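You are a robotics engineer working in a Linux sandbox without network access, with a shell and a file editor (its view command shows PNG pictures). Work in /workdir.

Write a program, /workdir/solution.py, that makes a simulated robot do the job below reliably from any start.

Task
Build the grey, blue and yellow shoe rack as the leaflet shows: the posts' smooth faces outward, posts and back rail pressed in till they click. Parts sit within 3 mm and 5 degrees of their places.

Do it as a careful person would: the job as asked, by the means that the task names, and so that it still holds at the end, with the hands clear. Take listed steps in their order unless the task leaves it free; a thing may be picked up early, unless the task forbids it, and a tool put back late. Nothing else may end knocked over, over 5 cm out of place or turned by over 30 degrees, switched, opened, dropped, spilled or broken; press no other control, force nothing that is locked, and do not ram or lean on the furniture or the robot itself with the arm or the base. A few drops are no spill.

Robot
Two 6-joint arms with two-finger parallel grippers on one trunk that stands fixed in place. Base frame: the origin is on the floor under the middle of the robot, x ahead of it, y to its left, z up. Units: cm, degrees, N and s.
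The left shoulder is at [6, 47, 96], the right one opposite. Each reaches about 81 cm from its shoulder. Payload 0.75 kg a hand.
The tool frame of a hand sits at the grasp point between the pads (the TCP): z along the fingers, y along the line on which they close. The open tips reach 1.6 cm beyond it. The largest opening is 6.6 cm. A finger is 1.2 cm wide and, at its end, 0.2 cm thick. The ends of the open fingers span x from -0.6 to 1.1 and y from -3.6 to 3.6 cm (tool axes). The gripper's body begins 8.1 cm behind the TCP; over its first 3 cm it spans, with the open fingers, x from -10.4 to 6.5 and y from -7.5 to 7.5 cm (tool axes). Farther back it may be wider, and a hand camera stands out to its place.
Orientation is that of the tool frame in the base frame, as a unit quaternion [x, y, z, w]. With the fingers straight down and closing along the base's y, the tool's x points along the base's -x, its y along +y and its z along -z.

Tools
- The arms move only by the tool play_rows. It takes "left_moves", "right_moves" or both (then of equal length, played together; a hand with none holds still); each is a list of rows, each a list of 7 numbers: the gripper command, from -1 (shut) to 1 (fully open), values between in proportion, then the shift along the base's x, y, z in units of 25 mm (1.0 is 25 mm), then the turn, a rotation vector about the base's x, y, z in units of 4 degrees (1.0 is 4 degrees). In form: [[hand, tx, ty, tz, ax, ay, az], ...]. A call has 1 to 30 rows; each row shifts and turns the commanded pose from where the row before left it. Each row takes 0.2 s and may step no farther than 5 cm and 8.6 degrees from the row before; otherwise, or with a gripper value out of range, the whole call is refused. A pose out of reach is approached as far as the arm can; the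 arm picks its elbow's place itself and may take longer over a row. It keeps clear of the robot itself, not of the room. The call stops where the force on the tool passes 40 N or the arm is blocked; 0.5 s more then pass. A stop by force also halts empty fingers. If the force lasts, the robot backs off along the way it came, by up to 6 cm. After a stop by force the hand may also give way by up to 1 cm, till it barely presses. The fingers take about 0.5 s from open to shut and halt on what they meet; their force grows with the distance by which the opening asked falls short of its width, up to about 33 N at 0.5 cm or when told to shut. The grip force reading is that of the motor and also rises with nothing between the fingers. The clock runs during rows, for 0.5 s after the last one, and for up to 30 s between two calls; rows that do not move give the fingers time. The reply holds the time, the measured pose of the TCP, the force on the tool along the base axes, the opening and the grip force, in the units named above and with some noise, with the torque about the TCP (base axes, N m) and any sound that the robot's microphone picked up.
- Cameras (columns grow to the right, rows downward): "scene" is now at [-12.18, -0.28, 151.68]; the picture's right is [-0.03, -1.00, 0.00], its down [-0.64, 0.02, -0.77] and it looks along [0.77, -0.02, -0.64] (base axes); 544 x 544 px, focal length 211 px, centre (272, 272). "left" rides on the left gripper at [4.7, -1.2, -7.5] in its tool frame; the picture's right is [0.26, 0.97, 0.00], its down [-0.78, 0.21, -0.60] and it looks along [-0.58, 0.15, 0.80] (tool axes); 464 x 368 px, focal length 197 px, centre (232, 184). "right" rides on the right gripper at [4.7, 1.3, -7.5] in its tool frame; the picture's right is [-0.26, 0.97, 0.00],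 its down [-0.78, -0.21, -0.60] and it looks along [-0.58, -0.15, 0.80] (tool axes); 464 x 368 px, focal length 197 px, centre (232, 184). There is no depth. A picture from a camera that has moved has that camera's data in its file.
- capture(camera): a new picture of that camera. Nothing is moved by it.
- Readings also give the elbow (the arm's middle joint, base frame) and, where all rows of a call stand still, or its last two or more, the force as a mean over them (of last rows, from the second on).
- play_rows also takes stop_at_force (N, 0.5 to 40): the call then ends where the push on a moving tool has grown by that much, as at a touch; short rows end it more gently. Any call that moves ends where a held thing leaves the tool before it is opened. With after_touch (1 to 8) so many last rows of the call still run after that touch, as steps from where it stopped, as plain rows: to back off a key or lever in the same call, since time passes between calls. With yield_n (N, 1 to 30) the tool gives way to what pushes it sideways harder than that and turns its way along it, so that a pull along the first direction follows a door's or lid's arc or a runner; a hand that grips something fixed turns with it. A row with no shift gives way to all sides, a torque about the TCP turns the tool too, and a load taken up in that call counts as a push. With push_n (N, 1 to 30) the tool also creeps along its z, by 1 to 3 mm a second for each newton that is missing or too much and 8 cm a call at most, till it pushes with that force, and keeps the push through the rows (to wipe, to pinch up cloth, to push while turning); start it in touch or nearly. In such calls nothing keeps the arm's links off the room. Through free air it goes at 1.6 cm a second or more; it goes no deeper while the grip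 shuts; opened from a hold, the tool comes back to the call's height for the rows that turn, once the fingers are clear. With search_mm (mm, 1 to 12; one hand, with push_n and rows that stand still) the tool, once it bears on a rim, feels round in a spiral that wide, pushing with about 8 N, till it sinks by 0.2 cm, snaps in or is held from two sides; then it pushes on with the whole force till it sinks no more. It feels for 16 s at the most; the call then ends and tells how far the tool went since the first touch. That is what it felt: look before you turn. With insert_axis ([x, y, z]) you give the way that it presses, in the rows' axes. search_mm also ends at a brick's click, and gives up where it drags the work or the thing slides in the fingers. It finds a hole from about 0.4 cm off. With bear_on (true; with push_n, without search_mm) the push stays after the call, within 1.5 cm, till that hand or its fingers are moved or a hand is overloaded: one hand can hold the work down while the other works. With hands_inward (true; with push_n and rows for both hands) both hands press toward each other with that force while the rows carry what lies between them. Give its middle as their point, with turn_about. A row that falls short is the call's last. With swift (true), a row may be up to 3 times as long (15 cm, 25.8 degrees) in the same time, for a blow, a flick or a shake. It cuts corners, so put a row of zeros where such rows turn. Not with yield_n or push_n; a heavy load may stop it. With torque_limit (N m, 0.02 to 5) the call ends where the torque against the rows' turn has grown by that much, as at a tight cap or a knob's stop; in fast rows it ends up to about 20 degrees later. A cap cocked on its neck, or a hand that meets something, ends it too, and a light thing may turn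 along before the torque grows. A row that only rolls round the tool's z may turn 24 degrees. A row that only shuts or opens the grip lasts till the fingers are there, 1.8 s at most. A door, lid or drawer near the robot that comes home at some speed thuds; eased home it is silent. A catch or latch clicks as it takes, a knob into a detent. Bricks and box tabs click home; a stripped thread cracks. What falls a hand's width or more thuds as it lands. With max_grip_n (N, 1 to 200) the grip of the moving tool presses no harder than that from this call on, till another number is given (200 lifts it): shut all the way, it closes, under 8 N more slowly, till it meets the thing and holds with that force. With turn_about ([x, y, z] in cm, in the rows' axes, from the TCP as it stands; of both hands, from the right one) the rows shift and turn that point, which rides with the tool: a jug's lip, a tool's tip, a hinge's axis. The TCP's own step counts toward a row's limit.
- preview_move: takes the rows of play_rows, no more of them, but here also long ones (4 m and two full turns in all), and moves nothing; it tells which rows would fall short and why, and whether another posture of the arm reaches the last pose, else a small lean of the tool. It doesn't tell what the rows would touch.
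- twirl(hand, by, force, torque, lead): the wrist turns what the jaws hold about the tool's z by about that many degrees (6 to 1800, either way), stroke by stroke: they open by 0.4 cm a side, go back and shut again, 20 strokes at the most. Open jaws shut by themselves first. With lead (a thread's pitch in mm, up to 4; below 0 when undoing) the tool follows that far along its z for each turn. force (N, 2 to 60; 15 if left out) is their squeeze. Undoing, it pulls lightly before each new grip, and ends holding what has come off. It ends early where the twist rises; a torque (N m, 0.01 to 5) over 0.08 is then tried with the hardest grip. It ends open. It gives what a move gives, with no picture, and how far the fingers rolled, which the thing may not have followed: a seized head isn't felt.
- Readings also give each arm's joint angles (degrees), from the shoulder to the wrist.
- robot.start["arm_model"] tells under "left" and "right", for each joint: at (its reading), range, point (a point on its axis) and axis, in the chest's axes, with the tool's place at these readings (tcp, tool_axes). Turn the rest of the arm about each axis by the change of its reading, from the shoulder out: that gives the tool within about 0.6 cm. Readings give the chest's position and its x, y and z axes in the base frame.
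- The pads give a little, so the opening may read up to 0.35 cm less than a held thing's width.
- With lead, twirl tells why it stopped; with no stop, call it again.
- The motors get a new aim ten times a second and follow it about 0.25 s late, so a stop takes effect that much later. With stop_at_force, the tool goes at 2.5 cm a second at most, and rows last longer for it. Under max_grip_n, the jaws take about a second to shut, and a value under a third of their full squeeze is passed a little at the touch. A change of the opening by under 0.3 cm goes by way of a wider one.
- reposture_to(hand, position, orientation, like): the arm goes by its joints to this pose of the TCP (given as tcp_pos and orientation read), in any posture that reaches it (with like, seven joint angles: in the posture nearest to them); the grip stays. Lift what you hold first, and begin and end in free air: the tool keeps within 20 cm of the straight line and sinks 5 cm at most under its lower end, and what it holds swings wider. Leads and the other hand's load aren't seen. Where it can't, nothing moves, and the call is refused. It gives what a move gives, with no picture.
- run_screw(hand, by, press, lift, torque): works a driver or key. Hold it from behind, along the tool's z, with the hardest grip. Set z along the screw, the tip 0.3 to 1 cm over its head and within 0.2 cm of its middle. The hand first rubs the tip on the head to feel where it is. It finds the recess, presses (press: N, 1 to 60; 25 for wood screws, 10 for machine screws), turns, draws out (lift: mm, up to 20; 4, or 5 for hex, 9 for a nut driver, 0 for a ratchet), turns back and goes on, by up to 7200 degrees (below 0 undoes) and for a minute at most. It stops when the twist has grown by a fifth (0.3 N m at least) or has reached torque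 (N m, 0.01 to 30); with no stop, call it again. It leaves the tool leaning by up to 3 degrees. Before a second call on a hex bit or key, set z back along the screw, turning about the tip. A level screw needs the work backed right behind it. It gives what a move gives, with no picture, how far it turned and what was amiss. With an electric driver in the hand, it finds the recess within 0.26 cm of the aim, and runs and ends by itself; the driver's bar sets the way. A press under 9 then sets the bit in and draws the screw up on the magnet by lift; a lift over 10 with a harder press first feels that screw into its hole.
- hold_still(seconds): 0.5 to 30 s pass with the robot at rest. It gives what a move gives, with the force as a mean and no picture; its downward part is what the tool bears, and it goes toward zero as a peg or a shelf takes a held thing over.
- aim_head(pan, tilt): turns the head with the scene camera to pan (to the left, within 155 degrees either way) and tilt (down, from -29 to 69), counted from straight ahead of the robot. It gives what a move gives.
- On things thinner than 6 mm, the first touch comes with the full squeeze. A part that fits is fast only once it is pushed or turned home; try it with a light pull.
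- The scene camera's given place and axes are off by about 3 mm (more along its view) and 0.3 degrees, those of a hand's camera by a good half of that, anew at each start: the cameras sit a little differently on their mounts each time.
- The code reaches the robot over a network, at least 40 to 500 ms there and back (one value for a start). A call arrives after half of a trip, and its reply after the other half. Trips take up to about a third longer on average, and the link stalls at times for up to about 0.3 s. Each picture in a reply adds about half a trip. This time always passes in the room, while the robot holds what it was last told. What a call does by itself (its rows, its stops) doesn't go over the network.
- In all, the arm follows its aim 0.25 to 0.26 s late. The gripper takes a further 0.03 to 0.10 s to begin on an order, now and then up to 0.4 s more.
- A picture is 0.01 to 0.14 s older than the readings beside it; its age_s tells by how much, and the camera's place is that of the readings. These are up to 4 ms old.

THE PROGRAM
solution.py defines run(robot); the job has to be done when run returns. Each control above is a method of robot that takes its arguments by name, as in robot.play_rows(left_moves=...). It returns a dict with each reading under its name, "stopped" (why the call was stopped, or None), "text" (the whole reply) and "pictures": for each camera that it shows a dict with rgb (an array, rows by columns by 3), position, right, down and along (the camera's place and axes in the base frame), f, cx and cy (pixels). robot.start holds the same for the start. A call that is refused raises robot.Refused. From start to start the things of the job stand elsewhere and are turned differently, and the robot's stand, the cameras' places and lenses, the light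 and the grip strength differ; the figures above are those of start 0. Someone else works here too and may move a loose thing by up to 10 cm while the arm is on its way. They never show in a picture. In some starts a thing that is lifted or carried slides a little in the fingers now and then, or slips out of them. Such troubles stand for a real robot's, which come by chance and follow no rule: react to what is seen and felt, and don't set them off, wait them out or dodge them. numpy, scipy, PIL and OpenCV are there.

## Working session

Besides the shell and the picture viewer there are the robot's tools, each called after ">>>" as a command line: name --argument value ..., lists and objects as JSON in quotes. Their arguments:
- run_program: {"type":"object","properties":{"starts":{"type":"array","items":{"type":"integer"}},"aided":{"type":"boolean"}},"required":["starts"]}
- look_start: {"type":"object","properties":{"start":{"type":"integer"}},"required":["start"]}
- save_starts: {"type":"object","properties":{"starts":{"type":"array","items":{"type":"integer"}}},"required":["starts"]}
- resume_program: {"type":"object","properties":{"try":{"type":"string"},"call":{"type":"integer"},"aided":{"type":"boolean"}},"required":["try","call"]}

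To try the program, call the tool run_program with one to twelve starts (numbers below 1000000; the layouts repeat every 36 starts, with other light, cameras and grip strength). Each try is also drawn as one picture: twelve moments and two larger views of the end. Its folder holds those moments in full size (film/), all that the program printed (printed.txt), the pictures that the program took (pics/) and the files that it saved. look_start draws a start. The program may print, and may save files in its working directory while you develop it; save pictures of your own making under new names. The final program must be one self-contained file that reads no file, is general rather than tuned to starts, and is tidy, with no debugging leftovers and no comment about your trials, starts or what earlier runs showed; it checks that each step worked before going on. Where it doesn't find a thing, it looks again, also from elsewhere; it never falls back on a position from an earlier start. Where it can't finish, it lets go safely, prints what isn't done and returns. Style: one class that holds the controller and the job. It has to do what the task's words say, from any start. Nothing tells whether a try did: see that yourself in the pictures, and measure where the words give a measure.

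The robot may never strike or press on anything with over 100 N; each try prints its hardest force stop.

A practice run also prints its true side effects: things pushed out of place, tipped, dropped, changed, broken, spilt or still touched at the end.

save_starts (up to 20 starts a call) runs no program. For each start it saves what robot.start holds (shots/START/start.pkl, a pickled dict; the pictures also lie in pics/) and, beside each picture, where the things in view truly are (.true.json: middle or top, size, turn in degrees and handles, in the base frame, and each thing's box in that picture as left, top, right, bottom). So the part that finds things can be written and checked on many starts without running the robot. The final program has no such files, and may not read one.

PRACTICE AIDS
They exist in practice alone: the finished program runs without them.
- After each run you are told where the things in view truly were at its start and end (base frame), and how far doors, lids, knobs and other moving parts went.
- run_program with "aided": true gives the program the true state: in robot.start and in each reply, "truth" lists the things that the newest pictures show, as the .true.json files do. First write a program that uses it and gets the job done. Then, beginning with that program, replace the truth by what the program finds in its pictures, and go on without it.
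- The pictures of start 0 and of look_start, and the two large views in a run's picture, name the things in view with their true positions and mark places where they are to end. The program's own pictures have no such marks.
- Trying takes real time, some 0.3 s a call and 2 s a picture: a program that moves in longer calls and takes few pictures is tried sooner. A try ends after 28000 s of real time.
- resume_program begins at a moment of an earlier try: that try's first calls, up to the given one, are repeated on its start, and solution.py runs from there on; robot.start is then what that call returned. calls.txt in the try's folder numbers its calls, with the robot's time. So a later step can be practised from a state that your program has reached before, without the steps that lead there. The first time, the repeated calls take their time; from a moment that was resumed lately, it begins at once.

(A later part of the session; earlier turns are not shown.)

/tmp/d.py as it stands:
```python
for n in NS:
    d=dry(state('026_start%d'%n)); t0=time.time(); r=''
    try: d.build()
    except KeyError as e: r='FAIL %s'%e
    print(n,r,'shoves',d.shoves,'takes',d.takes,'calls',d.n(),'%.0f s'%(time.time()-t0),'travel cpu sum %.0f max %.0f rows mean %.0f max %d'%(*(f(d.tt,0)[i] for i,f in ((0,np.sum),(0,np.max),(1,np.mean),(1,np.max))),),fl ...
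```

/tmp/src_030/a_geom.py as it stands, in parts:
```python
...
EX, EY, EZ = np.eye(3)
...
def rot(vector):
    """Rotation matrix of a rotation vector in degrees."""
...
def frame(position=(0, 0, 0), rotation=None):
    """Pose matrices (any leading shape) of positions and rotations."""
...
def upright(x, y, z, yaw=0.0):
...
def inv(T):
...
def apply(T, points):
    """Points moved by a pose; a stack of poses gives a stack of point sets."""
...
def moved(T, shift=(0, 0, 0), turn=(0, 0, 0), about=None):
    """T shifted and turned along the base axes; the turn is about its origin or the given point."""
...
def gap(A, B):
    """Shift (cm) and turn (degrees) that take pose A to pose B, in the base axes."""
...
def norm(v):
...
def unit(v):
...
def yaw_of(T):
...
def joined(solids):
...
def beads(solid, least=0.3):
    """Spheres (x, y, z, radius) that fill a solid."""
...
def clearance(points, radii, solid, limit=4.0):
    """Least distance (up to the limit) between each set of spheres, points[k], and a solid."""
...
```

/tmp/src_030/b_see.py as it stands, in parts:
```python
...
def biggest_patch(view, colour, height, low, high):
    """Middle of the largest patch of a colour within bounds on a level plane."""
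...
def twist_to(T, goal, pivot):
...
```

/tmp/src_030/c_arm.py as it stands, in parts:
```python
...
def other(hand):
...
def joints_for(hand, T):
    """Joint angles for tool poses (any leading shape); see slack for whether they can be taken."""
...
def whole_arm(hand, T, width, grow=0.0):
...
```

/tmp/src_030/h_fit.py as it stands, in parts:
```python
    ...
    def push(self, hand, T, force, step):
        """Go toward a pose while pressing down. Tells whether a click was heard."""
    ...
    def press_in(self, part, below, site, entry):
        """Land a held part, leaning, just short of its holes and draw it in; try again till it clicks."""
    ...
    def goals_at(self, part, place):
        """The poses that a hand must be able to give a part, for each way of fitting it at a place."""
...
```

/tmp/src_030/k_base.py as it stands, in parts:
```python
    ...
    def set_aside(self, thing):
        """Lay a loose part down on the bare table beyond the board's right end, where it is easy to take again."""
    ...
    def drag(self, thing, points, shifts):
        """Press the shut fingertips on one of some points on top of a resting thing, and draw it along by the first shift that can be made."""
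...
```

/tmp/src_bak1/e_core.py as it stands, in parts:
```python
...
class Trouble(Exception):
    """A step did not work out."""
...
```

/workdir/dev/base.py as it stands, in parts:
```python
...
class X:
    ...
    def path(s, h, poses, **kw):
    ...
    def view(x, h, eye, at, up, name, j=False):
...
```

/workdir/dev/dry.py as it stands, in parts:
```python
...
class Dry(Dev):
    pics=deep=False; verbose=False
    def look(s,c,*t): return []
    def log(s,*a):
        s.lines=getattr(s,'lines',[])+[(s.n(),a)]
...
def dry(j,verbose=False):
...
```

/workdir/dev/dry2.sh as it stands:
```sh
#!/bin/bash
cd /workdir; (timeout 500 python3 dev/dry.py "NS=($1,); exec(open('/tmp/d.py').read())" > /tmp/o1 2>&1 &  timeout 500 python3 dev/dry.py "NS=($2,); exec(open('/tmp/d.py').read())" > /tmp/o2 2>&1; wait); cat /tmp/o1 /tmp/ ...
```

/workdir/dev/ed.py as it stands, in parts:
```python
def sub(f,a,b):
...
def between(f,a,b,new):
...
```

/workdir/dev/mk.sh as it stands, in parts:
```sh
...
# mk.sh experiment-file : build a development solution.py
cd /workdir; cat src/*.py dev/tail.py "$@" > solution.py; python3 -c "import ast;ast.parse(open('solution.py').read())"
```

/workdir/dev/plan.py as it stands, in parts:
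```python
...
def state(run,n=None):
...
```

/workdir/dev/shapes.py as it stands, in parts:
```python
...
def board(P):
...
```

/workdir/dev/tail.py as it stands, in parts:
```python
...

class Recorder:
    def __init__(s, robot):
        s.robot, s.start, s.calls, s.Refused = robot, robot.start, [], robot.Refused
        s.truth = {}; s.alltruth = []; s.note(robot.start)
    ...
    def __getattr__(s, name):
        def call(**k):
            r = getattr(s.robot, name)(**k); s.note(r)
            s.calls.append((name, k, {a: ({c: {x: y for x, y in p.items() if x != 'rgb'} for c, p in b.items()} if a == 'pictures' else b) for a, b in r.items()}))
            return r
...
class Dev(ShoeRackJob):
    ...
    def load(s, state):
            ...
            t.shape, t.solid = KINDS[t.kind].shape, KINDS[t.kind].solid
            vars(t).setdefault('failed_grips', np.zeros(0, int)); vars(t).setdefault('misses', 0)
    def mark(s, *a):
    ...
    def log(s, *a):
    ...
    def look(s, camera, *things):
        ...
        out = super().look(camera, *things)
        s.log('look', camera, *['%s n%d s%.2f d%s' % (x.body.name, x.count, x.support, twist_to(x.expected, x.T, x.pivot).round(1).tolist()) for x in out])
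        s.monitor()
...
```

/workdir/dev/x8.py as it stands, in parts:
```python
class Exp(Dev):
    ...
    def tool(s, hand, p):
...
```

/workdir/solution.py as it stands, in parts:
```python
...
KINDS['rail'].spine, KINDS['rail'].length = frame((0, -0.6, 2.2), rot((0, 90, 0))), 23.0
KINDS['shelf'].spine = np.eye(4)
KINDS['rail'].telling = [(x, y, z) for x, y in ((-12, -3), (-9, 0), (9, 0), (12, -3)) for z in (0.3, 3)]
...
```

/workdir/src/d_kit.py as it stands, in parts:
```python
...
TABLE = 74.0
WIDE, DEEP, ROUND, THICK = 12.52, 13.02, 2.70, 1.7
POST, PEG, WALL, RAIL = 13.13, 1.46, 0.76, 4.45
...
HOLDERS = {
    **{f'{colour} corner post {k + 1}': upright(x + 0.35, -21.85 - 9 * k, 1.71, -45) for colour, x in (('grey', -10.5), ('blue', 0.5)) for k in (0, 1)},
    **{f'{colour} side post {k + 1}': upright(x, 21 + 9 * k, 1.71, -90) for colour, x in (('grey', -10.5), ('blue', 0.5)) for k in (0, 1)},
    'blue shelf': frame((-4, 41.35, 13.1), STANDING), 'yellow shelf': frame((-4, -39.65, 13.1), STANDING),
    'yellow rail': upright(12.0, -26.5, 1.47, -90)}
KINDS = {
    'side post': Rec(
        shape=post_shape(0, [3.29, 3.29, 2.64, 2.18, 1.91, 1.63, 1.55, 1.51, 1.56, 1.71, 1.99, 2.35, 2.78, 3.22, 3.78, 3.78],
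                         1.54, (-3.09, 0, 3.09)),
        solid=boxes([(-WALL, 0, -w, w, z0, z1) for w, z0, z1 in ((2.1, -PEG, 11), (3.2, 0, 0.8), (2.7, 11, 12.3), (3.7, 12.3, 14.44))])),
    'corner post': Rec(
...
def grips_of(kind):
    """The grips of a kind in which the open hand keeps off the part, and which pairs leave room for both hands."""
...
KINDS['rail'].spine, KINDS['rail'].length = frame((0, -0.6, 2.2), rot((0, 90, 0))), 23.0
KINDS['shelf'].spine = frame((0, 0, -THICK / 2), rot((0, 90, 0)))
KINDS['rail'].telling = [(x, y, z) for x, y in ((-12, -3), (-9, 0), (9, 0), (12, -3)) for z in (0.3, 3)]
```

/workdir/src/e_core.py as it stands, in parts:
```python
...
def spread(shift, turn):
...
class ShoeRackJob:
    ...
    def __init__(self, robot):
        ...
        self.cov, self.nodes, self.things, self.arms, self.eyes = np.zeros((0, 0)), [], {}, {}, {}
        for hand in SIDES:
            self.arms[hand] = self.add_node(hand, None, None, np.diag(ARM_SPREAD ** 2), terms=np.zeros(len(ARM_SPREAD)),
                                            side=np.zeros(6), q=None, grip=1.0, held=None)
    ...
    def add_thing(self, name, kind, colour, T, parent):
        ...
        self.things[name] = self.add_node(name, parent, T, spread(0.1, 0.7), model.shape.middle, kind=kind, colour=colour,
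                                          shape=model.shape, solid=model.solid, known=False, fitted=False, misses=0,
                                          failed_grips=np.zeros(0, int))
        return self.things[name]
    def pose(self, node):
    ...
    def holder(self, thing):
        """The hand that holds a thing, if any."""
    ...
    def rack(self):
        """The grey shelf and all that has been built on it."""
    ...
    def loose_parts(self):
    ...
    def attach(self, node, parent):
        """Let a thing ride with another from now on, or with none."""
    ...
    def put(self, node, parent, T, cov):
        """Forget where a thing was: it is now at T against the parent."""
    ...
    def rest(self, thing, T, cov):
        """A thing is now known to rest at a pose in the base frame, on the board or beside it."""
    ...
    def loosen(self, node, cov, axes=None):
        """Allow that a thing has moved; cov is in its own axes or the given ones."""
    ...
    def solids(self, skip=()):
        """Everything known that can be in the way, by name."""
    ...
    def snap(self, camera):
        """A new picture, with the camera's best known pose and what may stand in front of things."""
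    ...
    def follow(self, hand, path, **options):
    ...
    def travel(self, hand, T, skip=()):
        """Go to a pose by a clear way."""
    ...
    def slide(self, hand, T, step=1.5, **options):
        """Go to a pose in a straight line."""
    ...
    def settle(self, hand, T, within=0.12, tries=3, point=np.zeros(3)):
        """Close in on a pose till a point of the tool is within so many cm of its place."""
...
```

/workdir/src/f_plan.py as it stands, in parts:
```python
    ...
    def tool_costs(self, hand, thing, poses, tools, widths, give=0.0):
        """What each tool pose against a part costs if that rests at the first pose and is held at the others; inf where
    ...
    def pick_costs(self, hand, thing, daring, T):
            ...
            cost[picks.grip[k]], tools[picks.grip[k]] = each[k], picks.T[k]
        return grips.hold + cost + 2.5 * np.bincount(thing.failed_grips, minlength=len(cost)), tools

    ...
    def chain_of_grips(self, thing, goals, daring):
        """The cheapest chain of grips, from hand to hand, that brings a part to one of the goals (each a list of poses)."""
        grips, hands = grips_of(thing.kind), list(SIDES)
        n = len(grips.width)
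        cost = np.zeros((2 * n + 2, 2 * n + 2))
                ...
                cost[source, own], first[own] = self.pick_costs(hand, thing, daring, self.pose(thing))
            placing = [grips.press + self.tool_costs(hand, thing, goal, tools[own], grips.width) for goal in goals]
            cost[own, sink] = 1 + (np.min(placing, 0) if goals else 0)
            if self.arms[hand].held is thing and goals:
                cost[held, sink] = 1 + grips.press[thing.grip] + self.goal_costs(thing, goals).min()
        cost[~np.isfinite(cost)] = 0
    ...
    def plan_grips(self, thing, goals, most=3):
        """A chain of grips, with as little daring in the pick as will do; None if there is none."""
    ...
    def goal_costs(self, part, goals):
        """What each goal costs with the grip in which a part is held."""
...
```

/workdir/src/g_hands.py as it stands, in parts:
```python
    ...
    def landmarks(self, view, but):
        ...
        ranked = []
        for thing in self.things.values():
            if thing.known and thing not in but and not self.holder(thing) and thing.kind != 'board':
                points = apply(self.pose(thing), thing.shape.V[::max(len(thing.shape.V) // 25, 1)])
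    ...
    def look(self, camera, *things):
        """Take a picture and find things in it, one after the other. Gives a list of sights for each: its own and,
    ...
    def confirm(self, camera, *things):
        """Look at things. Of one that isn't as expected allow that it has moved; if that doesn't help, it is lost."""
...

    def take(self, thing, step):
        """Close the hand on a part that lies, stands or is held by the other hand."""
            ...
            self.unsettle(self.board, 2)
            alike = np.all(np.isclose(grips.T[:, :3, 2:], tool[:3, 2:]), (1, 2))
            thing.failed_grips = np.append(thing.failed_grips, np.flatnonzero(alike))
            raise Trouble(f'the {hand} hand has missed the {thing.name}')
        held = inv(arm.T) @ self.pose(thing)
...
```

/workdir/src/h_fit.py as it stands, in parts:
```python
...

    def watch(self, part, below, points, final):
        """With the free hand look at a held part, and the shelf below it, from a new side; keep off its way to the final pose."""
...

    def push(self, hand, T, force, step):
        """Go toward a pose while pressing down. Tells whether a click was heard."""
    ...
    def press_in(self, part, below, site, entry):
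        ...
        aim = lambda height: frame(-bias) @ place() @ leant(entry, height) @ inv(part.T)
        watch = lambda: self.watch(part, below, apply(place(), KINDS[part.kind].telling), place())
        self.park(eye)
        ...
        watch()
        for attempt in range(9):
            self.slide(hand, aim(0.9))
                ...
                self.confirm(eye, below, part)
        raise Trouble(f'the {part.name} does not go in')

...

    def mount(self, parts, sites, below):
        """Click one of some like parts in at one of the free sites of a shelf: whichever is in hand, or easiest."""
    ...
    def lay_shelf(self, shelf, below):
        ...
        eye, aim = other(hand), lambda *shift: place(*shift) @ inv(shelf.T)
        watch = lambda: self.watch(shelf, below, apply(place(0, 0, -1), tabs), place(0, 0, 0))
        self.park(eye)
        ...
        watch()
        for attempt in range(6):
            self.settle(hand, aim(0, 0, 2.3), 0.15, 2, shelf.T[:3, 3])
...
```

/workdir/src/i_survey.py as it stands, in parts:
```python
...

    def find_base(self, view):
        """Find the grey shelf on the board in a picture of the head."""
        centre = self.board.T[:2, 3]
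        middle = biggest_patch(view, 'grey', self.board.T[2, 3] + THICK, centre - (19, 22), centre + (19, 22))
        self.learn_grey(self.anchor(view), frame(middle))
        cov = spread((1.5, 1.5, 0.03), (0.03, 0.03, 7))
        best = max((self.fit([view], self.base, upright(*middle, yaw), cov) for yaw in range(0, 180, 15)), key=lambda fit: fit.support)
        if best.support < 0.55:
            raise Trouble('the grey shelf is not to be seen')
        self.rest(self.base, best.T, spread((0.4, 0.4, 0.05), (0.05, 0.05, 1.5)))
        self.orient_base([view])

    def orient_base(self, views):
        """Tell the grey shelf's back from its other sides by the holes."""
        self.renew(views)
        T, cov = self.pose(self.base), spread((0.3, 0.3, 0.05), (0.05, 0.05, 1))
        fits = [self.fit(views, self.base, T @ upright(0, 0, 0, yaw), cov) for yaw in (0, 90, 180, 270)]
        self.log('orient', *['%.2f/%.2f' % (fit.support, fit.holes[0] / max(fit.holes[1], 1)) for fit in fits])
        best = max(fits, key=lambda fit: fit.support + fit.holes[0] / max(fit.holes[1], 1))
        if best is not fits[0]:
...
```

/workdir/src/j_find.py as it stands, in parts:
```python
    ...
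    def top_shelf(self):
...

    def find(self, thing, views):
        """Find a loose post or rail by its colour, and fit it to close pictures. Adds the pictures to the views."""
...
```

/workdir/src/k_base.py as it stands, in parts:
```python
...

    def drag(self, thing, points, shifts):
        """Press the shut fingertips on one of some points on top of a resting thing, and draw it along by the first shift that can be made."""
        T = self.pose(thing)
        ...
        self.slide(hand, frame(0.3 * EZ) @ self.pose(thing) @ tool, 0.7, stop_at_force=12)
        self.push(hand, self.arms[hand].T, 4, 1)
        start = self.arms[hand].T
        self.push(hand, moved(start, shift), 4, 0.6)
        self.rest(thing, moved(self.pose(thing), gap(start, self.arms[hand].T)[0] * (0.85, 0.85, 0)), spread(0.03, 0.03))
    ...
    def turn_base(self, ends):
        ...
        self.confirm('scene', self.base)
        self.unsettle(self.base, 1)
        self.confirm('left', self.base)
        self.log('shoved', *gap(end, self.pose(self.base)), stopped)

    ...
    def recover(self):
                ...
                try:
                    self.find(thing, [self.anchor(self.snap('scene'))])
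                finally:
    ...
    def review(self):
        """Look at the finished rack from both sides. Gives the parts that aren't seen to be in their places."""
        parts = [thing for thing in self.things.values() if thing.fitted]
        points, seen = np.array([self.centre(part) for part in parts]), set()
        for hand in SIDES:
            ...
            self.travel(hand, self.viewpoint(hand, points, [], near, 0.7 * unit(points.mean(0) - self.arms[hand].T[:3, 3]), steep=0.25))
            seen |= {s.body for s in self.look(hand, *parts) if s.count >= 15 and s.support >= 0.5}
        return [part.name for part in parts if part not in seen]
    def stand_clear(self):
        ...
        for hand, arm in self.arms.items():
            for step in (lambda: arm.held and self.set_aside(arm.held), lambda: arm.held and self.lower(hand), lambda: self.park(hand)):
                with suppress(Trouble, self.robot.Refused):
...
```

```bash
cd /workdir && python3 - <<'E'
exec(open('/workdir/dev/ed.py').read())
sub('src/d_kit.py',"KINDS['shelf'].spine = frame((0, 0, -THICK / 2), rot((0, 90, 0)))","KINDS['shelf'].spine = np.eye(4)")
between('src/h_fit.py',"    def watch(self, part, below, points, final):","    def push(self",'''    def watch_held(self, part, below, points, final):
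        """With the free hand look at a held part and the shelf below it; keep off its way to the final pose."""
        arm = part.parent
        self.watch(other(arm.name), [below, part], points, [whole_arm(arm.name, final @ inv(part.T), arm.width)])

''')
sub('src/h_fit.py',"watch = lambda: self.watch(part, below,","watch = lambda: self.watch_held(part, below,")
sub('src/h_fit.py',"watch = lambda: self.watch(shelf, below,","watch = lambda: self.watch_held(shelf, below,")
sub('src/h_fit.py',"for attempt in range(9):","for attempt in range(6):")
sub('src/h_fit.py',"""        raise Trouble(f'the {part.name} does not go in')""","""        self.blame(part, part.grip, 2)
        raise Trouble(f'the {part.name} does not go in')""")
sub('src/g_hands.py',"""            alike = np.all(np.isclose(grips.T[:, :3, 2:], tool[:3, 2:]), (1, 2))
            thing.failed_grips = np.append(thing.failed_grips, np.flatnonzero(alike))
""","""            self.blame(thing, step.grip, 1)
""")
sub('src/g_hands.py',"""    def take(self, thing, step):""","""    def blame(self, thing, grip, weight):
        \"\"\"Make a grip that has failed, either way up, less likely to be chosen again.\"\"\"
        tools = grips_of(thing.kind).T
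        thing.blame = thing.blame + 2.5 * weight * np.all(np.isclose(tools[:, :3, 2:], tools[grip, :3, 2:]), (1, 2))

    def take(self, thing, step):""")
sub('src/e_core.py',"""known=False, fitted=False, misses=0,
                                          failed_grips=np.zeros(0, int))""","""known=False, fitted=False, misses=0, blame=0.0)""")
sub('src/f_plan.py',"return grips.hold + cost + 2.5 * np.bincount(thing.failed_grips, minlength=len(cost)), tools","return grips.hold + cost + thing.blame, tools")
sub('src/f_plan.py',"""        grips, hands = grips_of(thing.kind), list(SIDES)
        n = len(grips.width)""","""        grips, hands = grips_of(thing.kind), list(SIDES)
        n, press = len(grips.width), grips.press + thing.blame""")
sub('src/f_plan.py',"placing = [grips.press + self.tool_costs","placing = [press + self.tool_costs")
sub('src/f_plan.py',"cost[held, sink] = 1 + grips.press[thing.grip] +","cost[held, sink] = 1 + press[thing.grip] +")
sub('dev/tail.py',"vars(t).setdefault('failed_grips', np.zeros(0, int)); vars(t).setdefault('misses', 0)","vars(t).setdefault('blame', 0.0); vars(t).setdefault('misses', 0)")
between('src/h_fit.py',"    def mount(self, parts, sites, below):",None,'''    def placing_cost(self, part, place):
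        """What the best grip for fitting a part at a place costs."""
        grips = grips_of(part.kind)
        return min((grips.press + self.tool_costs(hand, part, goal, grips.T, grips.width)).min()
                   for hand in SIDES for goal in self.goals_at(part, place))

    def bring_in_reach(self, part, below, site):
        """Slide the rack a little, if no good grip could fit a part at a site where it stands."""
        if self.placing_cost(part, self.pose(below) @ site) < 5:
            return
        kept, now, costs = self.base.T, self.pose(self.base), {}
        spheres, around = beads(self.base.solid), joined(self.solids([*SIDES, *(thing.name for thing in self.rack())]).values())
        for x, y in product((-3, -1.5, 0, 1.5, 3), repeat=2):
            self.base.T = inv(self.board.T) @ moved(now, (x, y, 0))
            room = clearance(apply(self.pose(self.base), spheres[:, :3])[None] + 0.5 * EZ, spheres[:, 3], around)[0]
            if (x or y) and room > 0.1 and self.base.T[0, 3] > -5.5:
                costs[x, y, 0] = self.placing_cost(part, self.pose(below) @ site) + 0.2 * np.hypot(x, y)
        self.base.T = kept
        shifts = [np.array(shift) for shift in sorted(costs, key=costs.get) if costs[shift] < 6]
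        if shifts:
            self.drag(self.base, apply(self.pose(below), [(0, 0, 0), (0, 4, 0), (4, 0, 0), (-4, 0, 0)]), shifts, 8)

    def mount(self, parts, sites, below):
        """Click one of some like parts in at one of the free sites of a shelf: whichever is in hand, or easiest."""
        parts = [part for part in parts if self.holder(part)] or [part for part in parts if not part.fitted]
        parts = [part for part in parts if not self.lying_on(part)] or parts
        sites = [site for site in sites if not any(thing.parent is below and norm(gap(thing.T, site)[0]) < 2 for thing in self.rack())]
        for most in (0, 3):
            choices = [(self.plan_grips(part, self.goals_at(part, self.pose(below) @ site), most=most), part, site) for part in parts for site in sites]
            choices = [choice for choice in choices if choice[0]]
            if choices:
                break
        _, part, site = min(choices, key=lambda choice: choice[0].cost, default=(None, parts[0], sites[0]))
        self.bring_in_reach(part, below, site)
        goals = self.goals_at(part, self.pose(below) @ site)
        hand = self.fetch(part, goals)
        self.press_in(part, below, site, KINDS[part.kind].entries[self.goal_costs(part, goals).argmin()])
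        self.put(part, below, site, spread((0.05, 0.05, 0.02), (0.1, 0.1, 0.2 if part.kind == 'rail' else 1)))
        part.fitted = True
        self.let_go(hand)
        self.unsettle(below, 1)
        self.confirm(other(hand), below)

    def lay_shelf(self, shelf, below):
        """Rest a shelf on the posts' tabs and circle it about till it drops over them. Where it stays up, it goes first next time."""
        place = lambda x, y, z: self.pose(below) @ frame((x, y, POST + THICK + z))
        tabs = np.array([(11.4, 11.9, 0), (-11.4, 11.9, 0), (12.1, -5.5, 0), (-12.1, -5.5, 0)])
        misfit = lambda: apply(inv(place(0, 0, 0)) @ self.pose(shelf), tabs) - tabs
        seated = lambda: np.all(np.abs(misfit()) < (0.5, 0.5, 0.45))
        self.bring_in_reach(shelf, below, frame((0, 0, POST + THICK)))
        hand = self.fetch(shelf, self.goals_at(shelf, place(0, 0, 0)))
        eye, lean = other(hand), np.zeros(3)
        aim = lambda x, y, z, share=1: place(x, y, z + 0.2 * share * norm(lean)) @ frame(rotation=rot(share * lean)) @ inv(shelf.T)
        watch = lambda: self.watch_held(shelf, below, apply(place(0, 0, -1), tabs), place(0, 0, 0))
        self.park(eye)
        self.travel(hand, aim(0, 0, 4))
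        self.unsettle(shelf, 1)
        watch()
        for attempt in range(6):
            self.settle(hand, aim(0, 0, 2.3), 0.15, 2, shelf.T[:3, 3])
            self.unsettle(shelf, 0.3)
            watch()
            self.settle(hand, aim(0, 0, 1.8), 0.15, 2, shelf.T[:3, 3])
            self.slide(hand, aim(0, 0, 1.2), 0.2)
            steps = np.linspace(0, np.pi, 28)[1:]
            for shares in ([np.ones(27), np.linspace(1, 0, 27)] if lean.any() else [np.zeros(27)]):
                spiral = [aim(r * np.cos(6 * a), r * np.sin(6 * a), 0, share) for a, r, share in zip(steps, 0.55 * np.sqrt(np.abs(np.sin(steps))), shares)]
                rise = self.arms[hand].T[2, 3] - aim(0, 0, 0, shares[0])[2, 3]
                self.follow(hand, joints_for(hand, frame(min(rise, 1.2) * EZ) @ spiral), push_n=2, insert_axis=[0, 0, -1])
            self.unsettle(shelf, 0.6)
            self.unsettle(below, 0.4)
            self.confirm(eye, below, shelf)
            self.log('spiral', lean, misfit()[:, 2], (inv(place(0, 0, 0)) @ self.pose(shelf))[:2, 3])
            if seated():
                break
            high = tabs[misfit()[:, 2].argmax()] + (0, (0, -12, 12)[attempt % 3], 0)
            lean = 2.2 * np.cross(EZ, unit(high)) * (misfit()[:, 2].min() < 0.8)
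            self.lift(hand, 2.6 - misfit()[:, 2].min())
        else:
            raise Trouble(f'the {shelf.name} does not drop over the tabs')
        self.attach(shelf, below)
        self.let_go(hand)
        self.loosen(shelf, spread(0.2, 0.7))
        self.unsettle(below, 0.5)
        self.look(eye, below, shelf)
        self.log('released', misfit()[:, 2], (inv(place(0, 0, 0)) @ self.pose(shelf))[:2, 3])
        if not seated():
            raise Trouble(f'the {shelf.name} has not stayed in its place')
        self.put(shelf, below, frame((0, 0, POST + THICK)), spread((0.08, 0.08, 0.03), (0.1, 0.1, 0.3)))
        shelf.fitted = True
''')
# drag
sub('src/k_base.py','''    def drag(self, thing, points, shifts):
        """Press the shut''','''    def drag(self, thing, points, shifts, force=4):
        """Press the shut''')
sub('src/k_base.py',"""            for hand in SIDES:
                tools = (frame(np.array(points)""","""            for hand in (hand for hand in SIDES if not self.arms[hand].held):
                tools = (frame(np.array(points)""")
sub('src/k_base.py',"""        self.push(hand, self.arms[hand].T, 4, 1)
        start = self.arms[hand].T
        self.push(hand, moved(start, shift), 4, 0.6)""","""        self.push(hand, self.arms[hand].T, force, 1)
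        start = self.arms[hand].T
        self.push(hand, moved(start, shift), force, 0.6)""")
sub('src/k_base.py',"""        for thing in self.things.values():
            if thing.known and thing.name in HOLDERS and norm(gap(""","""        for thing in self.loose_parts():
            if norm(gap(""")
sub('src/k_base.py',"""        parts = [thing for thing in self.things.values() if thing.fitted]
        points""","""        parts = self.rack()
        points""")
sub('src/k_base.py',"seen |= {s.body for s in self.look(hand, *parts) if","seen |= {s.body for s, *_ in self.look(hand, *parts) if")
sub('src/k_base.py',"lambda: arm.held and self.set_aside(arm.held),","lambda: arm.held and arm.held.kind != 'shelf' and self.set_aside(arm.held),\n                        ")
# finding the rack or a shelf again
between('src/i_survey.py',"    def find_base(self, view):","    def orient_base",'''    def find_base(self, view):
        """Find the grey shelf, or the rack by its top shelf, on the board in a picture of the head."""
        shelf, centre, bare = self.top_shelf(), self.board.T[:2, 3], not self.base.fitted
        last, on_base = self.pose(shelf), inv(self.pose(self.base)) @ self.pose(shelf)
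        middle = biggest_patch(self.anchor(view), shelf.colour, self.board.T[2, 3] + THICK + on_base[2, 3], centre - (19, 22), centre + (19, 22))
        if bare:
            self.learn_grey(view, frame(middle))
        view.screens = {name: solid for name, solid in view.screens.items() if self.things.get(name) not in self.rack()}
        poses = [upright(*middle, yaw) for yaw in (range(0, 180, 15) if bare else yaw_of(last) + np.arange(-30, 31, 15))]
        cov = spread((1.5, 1.5, 0.03), (0.03, 0.03, 7))
        best = max((self.fit([view], shelf, T, cov) for T in poses + [last] * (not bare)), key=lambda fit: fit.support)
        self.log('base', '%.2f' % best.support)
        if best.support < (0.55 if bare else 0.45):
            raise Trouble(f'the {shelf.name} is not to be seen')
        self.rest(self.base, best.T @ inv(on_base), spread((0.4, 0.4, 0.05), (0.05, 0.05, 1.5)))
        if bare:
            self.orient_base([view])

''')
sub('src/j_find.py',"""    def find(self, thing, views):""","""    def find_shelf(self, shelf, views):
        \"\"\"Find a loose shelf: near where it was, in its holder, or flat on the posts or the table.\"\"\"
        last = self.pose(shelf)
        views += self.view_near(self.centre(shelf), 34) + self.view_near(self.centre(shelf), 34)
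        poses = [last, self.board.T @ HOLDERS[shelf.name], frame((0, 0, POST + THICK + 1)) @ self.pose(self.top_shelf())]
        with suppress(Trouble):
            middle = biggest_patch(views[0], shelf.colour, TABLE + 4, (20, -80), (85, 80))
            poses += [upright(*middle, yaw) @ frame(rotation=rot((flip, 0, 0))) for yaw in range(0, 360, 30) for flip in (0, 180)]
        self.renew(views)
        for size in (2.5, 1, 0.4):
            fits = sorted((self.fit(views, shelf, T, spread(size, 4 * size)) for T in poses), key=lambda fit: -fit.support)
            poses = [fit.T for fit in fits[:4]]
        if fits[0].support < 0.55:
            raise Trouble(f'the {shelf.name} is not to be found')
        self.rest(shelf, fits[0].T, spread(0.3, 1.5))

    def find(self, thing, views):""")
sub('src/k_base.py',"""                    self.find(thing, [self.anchor(self.snap('scene'))])""","""                    (self.find_shelf if thing.kind == 'shelf' else self.find)(thing, [self.anchor(self.snap('scene'))])""")
sub('src/k_base.py',"""        self.unsettle(self.base, 1)
        if not self.base.known:""","""        self.unsettle(self.base, 1)
        self.unsettle(self.board, 1)
        if not self.base.known:""")
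# dev
sub('dev/tail.py',"""*['%s n%d s%.2f d%s' % (x.body.name, x.count, x.support, twist_to(x.expected, x.T, x.pivot).round(1).tolist()) for x in out])""",
"""*['%s n%d s%.2f %sd%s' % (x.body.name, x.count, x.support, ''.join('(%d %.2f) ' % (y.count, y.support) for y in ys), twist_to(x.expected, x.T, x.pivot).round(1).tolist()) for x, *ys in out])""")
sub('dev/tail.py',"""        def call(**k):
""","""        def call(**k):
            if len(s.calls) >= s.cap: raise KeyError('too many calls')
""")
sub('dev/tail.py',"""class Recorder:
""","""class Recorder:
    cap = 950
""")
sub('dev/dry.py',"    def look(s,c,*t): return []","    def look(s,c,*t): return []\n    def snap(s,c): raise KeyError('snap')")
E
dev/mk.sh dev/x12.py; cat > /tmp/u.py <<'E'
import glob
for r in sorted(glob.glob('/workdir/runs/026_start*')):
    if not os.path.exists(r+'/views.pkl'): continue
    j=state(r.split('/')[-1]); L=j.loose_parts(); o=[]
    for a in L:
        for b in L:
            if a is not b and j.overlap(a,b,(1,2,3),-.1)>0: o.append('%s under %s %d/%d%s'%(a.name[0]+a.name[5]+a.name[-1],b.name[0]+b.name[5]+b.name[-1],j.overlap(a,b,(1,2,3),-.1),j.overlap(b,a,(1,2,3),-.1),'*'*(b in j.lying_on(a))))
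    if o: print(r[-7:],o)
j=state('030_start19',min(k for k in pickle.load(open('/workdir/runs/030_start19/log.pkl','rb'))['states'] if k>0)); print([(a.name,[b.name for b in j.lying_on(a)]) for a in j.loose_parts() if j.lying_on(a)])
E
python3 dev/plan.py "exec(open('/tmp/u.py').read())"
```

```text
start11 ['gc2 under ywf 6/9', 'ywf under gc2 9/6']
start19 ['gc2 under bc2 15/40', 'bc2 under gc2 40/15*']
start21 ['gc2 under ywf 2/4', 'ywf under gc2 4/2']
start25 ['gc1 under bc1 42/0*']
start29 ['gc2 under bc2 34/0*']
start32 ['ywf under gc2 1/0']
[('grey corner post 2', ['blue corner post 2'])]
1.8 s
```

```bash
cd /workdir && ls -la . src dev && wc -l src/*.py && cat dev/mk.sh dev/x12.py dev/dry2.sh
```

```text
.:
total 172
drwxr-xr-x   8 agent agent   4096 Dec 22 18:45 .
drwxr-xr-x  22 root  root    4096 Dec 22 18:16 ..
drwxr-xr-x   2 agent agent   4096 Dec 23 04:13 dev
drwxr-xr-x   2 agent agent   4096 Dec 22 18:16 pics
drwxr-xr-x 111 agent agent   4096 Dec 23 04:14 runs
drwxr-xr-x  36 agent agent   4096 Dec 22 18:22 shots
-rw-r--r--   1 agent agent 139335 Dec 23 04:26 solution.py
drwxr-xr-x   2 agent agent   4096 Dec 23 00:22 src
drwxr-xr-x   3 agent agent   4096 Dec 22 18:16 start0

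dev:
total 196
drwxr-xr-x 2 agent agent  4096 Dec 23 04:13 .
drwxr-xr-x 8 agent agent  4096 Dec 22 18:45 ..
-rw-r--r-- 1 agent agent  1879 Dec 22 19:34 armfit.py
-rw-r--r-- 1 agent agent  5740 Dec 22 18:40 base.py
-rw-r--r-- 1 agent agent   943 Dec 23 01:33 cl.py
-rw-r--r-- 1 agent agent   792 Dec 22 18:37 crop.py
-rw-r--r-- 1 agent agent  2368 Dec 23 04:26 dry.py
-rwxr-xr-x 1 agent agent   249 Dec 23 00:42 dry2.sh
-rw-r--r-- 1 agent agent  1035 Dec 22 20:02 dv.py
-rw-r--r-- 1 agent agent  1060 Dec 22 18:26 e1.py
-rw-r--r-- 1 agent agent  1492 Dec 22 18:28 e2.py
-rw-r--r-- 1 agent agent  1255 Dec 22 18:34 e3.py
-rw-r--r-- 1 agent agent  1607 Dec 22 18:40 e4.py
-rw-r--r-- 1 agent agent  2022 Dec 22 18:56 e5.py
-rw-r--r-- 1 agent agent  1444 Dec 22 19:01 e6.py
-rw-r--r-- 1 agent agent   273 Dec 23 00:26 ed.py
-rw-r--r-- 1 agent agent  1705 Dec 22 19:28 fake.py
-rw-r--r-- 1 agent agent   191 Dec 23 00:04 fd.sh
-rw-r--r-- 1 agent agent  3940 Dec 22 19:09 fitshape.py
-rw-r--r-- 1 agent agent   920 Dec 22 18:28 kin.py
-rwxr-xr-x 1 agent agent   190 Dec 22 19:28 mk.sh
-rw-r--r-- 1 agent agent   800 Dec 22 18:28 mont.py
-rwxr-xr-x 1 agent agent   543 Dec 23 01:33 nt.sh
-rw-r--r-- 1 agent agent  1088 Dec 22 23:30 off.py
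-rw-r--r-- 1 agent agent  2468 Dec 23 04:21 plan.py
-rw-r--r-- 1 agent agent   392 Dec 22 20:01 rawpic.py
-rw-r--r-- 1 agent agent  5888 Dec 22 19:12 shapes.py
-rw-r--r-- 1 agent agent  1893 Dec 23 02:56 sl.py
-rw-r--r-- 1 agent agent   577 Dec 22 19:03 surv.py
-rw-r--r-- 1 agent agent 10330 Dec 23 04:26 tail.py
-rw-r--r-- 1 agent agent   874 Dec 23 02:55 tr.py
-rw-r--r-- 1 agent agent  2173 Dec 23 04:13 tw.py
-rw-r--r-- 1 agent agent  1500 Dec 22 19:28 x1.py
-rw-r--r-- 1 agent agent   268 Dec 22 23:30 x10.py
-rw-r--r-- 1 agent agent   180 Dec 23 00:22 x11.py
-rw-r--r-- 1 agent agent    94 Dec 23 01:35 x12.py
-rw-r--r-- 1 agent agent  1887 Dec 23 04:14 x13.py
-rw-r--r-- 1 agent agent  2401 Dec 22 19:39 x2.py
-rw-r--r-- 1 agent agent  1294 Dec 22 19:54 x3.py
-rw-r--r-- 1 agent agent  2765 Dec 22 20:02 x4.py
-rw-r--r-- 1 agent agent  3766 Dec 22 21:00 x5.py
-rw-r--r-- 1 agent agent   863 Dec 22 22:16 x6.py
-rw-r--r-- 1 agent agent  1767 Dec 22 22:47 x7.py
-rw-r--r-- 1 agent agent  3046 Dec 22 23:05 x8.py
-rw-r--r-- 1 agent agent   385 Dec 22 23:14 x9.py

src:
total 156
drwxr-xr-x 2 agent agent  4096 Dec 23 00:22 .
drwxr-xr-x 8 agent agent  4096 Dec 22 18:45 ..
-rw-r--r-- 1 agent agent  8252 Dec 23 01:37 a_geom.py
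-rw-r--r-- 1 agent agent 18782 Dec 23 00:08 b_see.py
-rw-r--r-- 1 agent agent  7339 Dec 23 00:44 c_arm.py
-rw-r--r-- 1 agent agent 14782 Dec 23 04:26 d_kit.py
-rw-r--r-- 1 agent agent 16023 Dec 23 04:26 e_core.py
-rw-r--r-- 1 agent agent  9386 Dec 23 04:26 f_plan.py
-rw-r--r-- 1 agent agent 10018 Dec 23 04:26 g_hands.py
-rw-r--r-- 1 agent agent  9533 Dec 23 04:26 h_fit.py
-rw-r--r-- 1 agent agent  7059 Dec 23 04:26 i_survey.py
-rw-r--r-- 1 agent agent  9308 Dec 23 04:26 j_find.py
-rw-r--r-- 1 agent agent 18429 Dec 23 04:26 k_base.py
   210 src/a_geom.py
   340 src/b_see.py
   150 src/c_arm.py
   278 src/d_kit.py
   311 src/e_core.py
   148 src/f_plan.py
   186 src/g_hands.py
   166 src/h_fit.py
   127 src/i_survey.py
   143 src/j_find.py
   302 src/k_base.py
  2361 total
#!/bin/bash
# mk.sh experiment-file : build a development solution.py
cd /workdir; cat src/*.py dev/tail.py "$@" > solution.py; python3 -c "import ast;ast.parse(open('solution.py').read())"
class Exp(Dev):
    def go(s):
        if s.resume: s.recover()
        s.work(); s.verdict()
#!/bin/bash
cd /workdir; (timeout 500 python3 dev/dry.py "NS=($1,); exec(open('/tmp/d.py').read())" > /tmp/o1 2>&1 &  timeout 500 python3 dev/dry.py "NS=($2,); exec(open('/tmp/d.py').read())" > /tmp/o2 2>&1; wait); cat /tmp/o1 /tmp/o2 | cut -c1-200
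```

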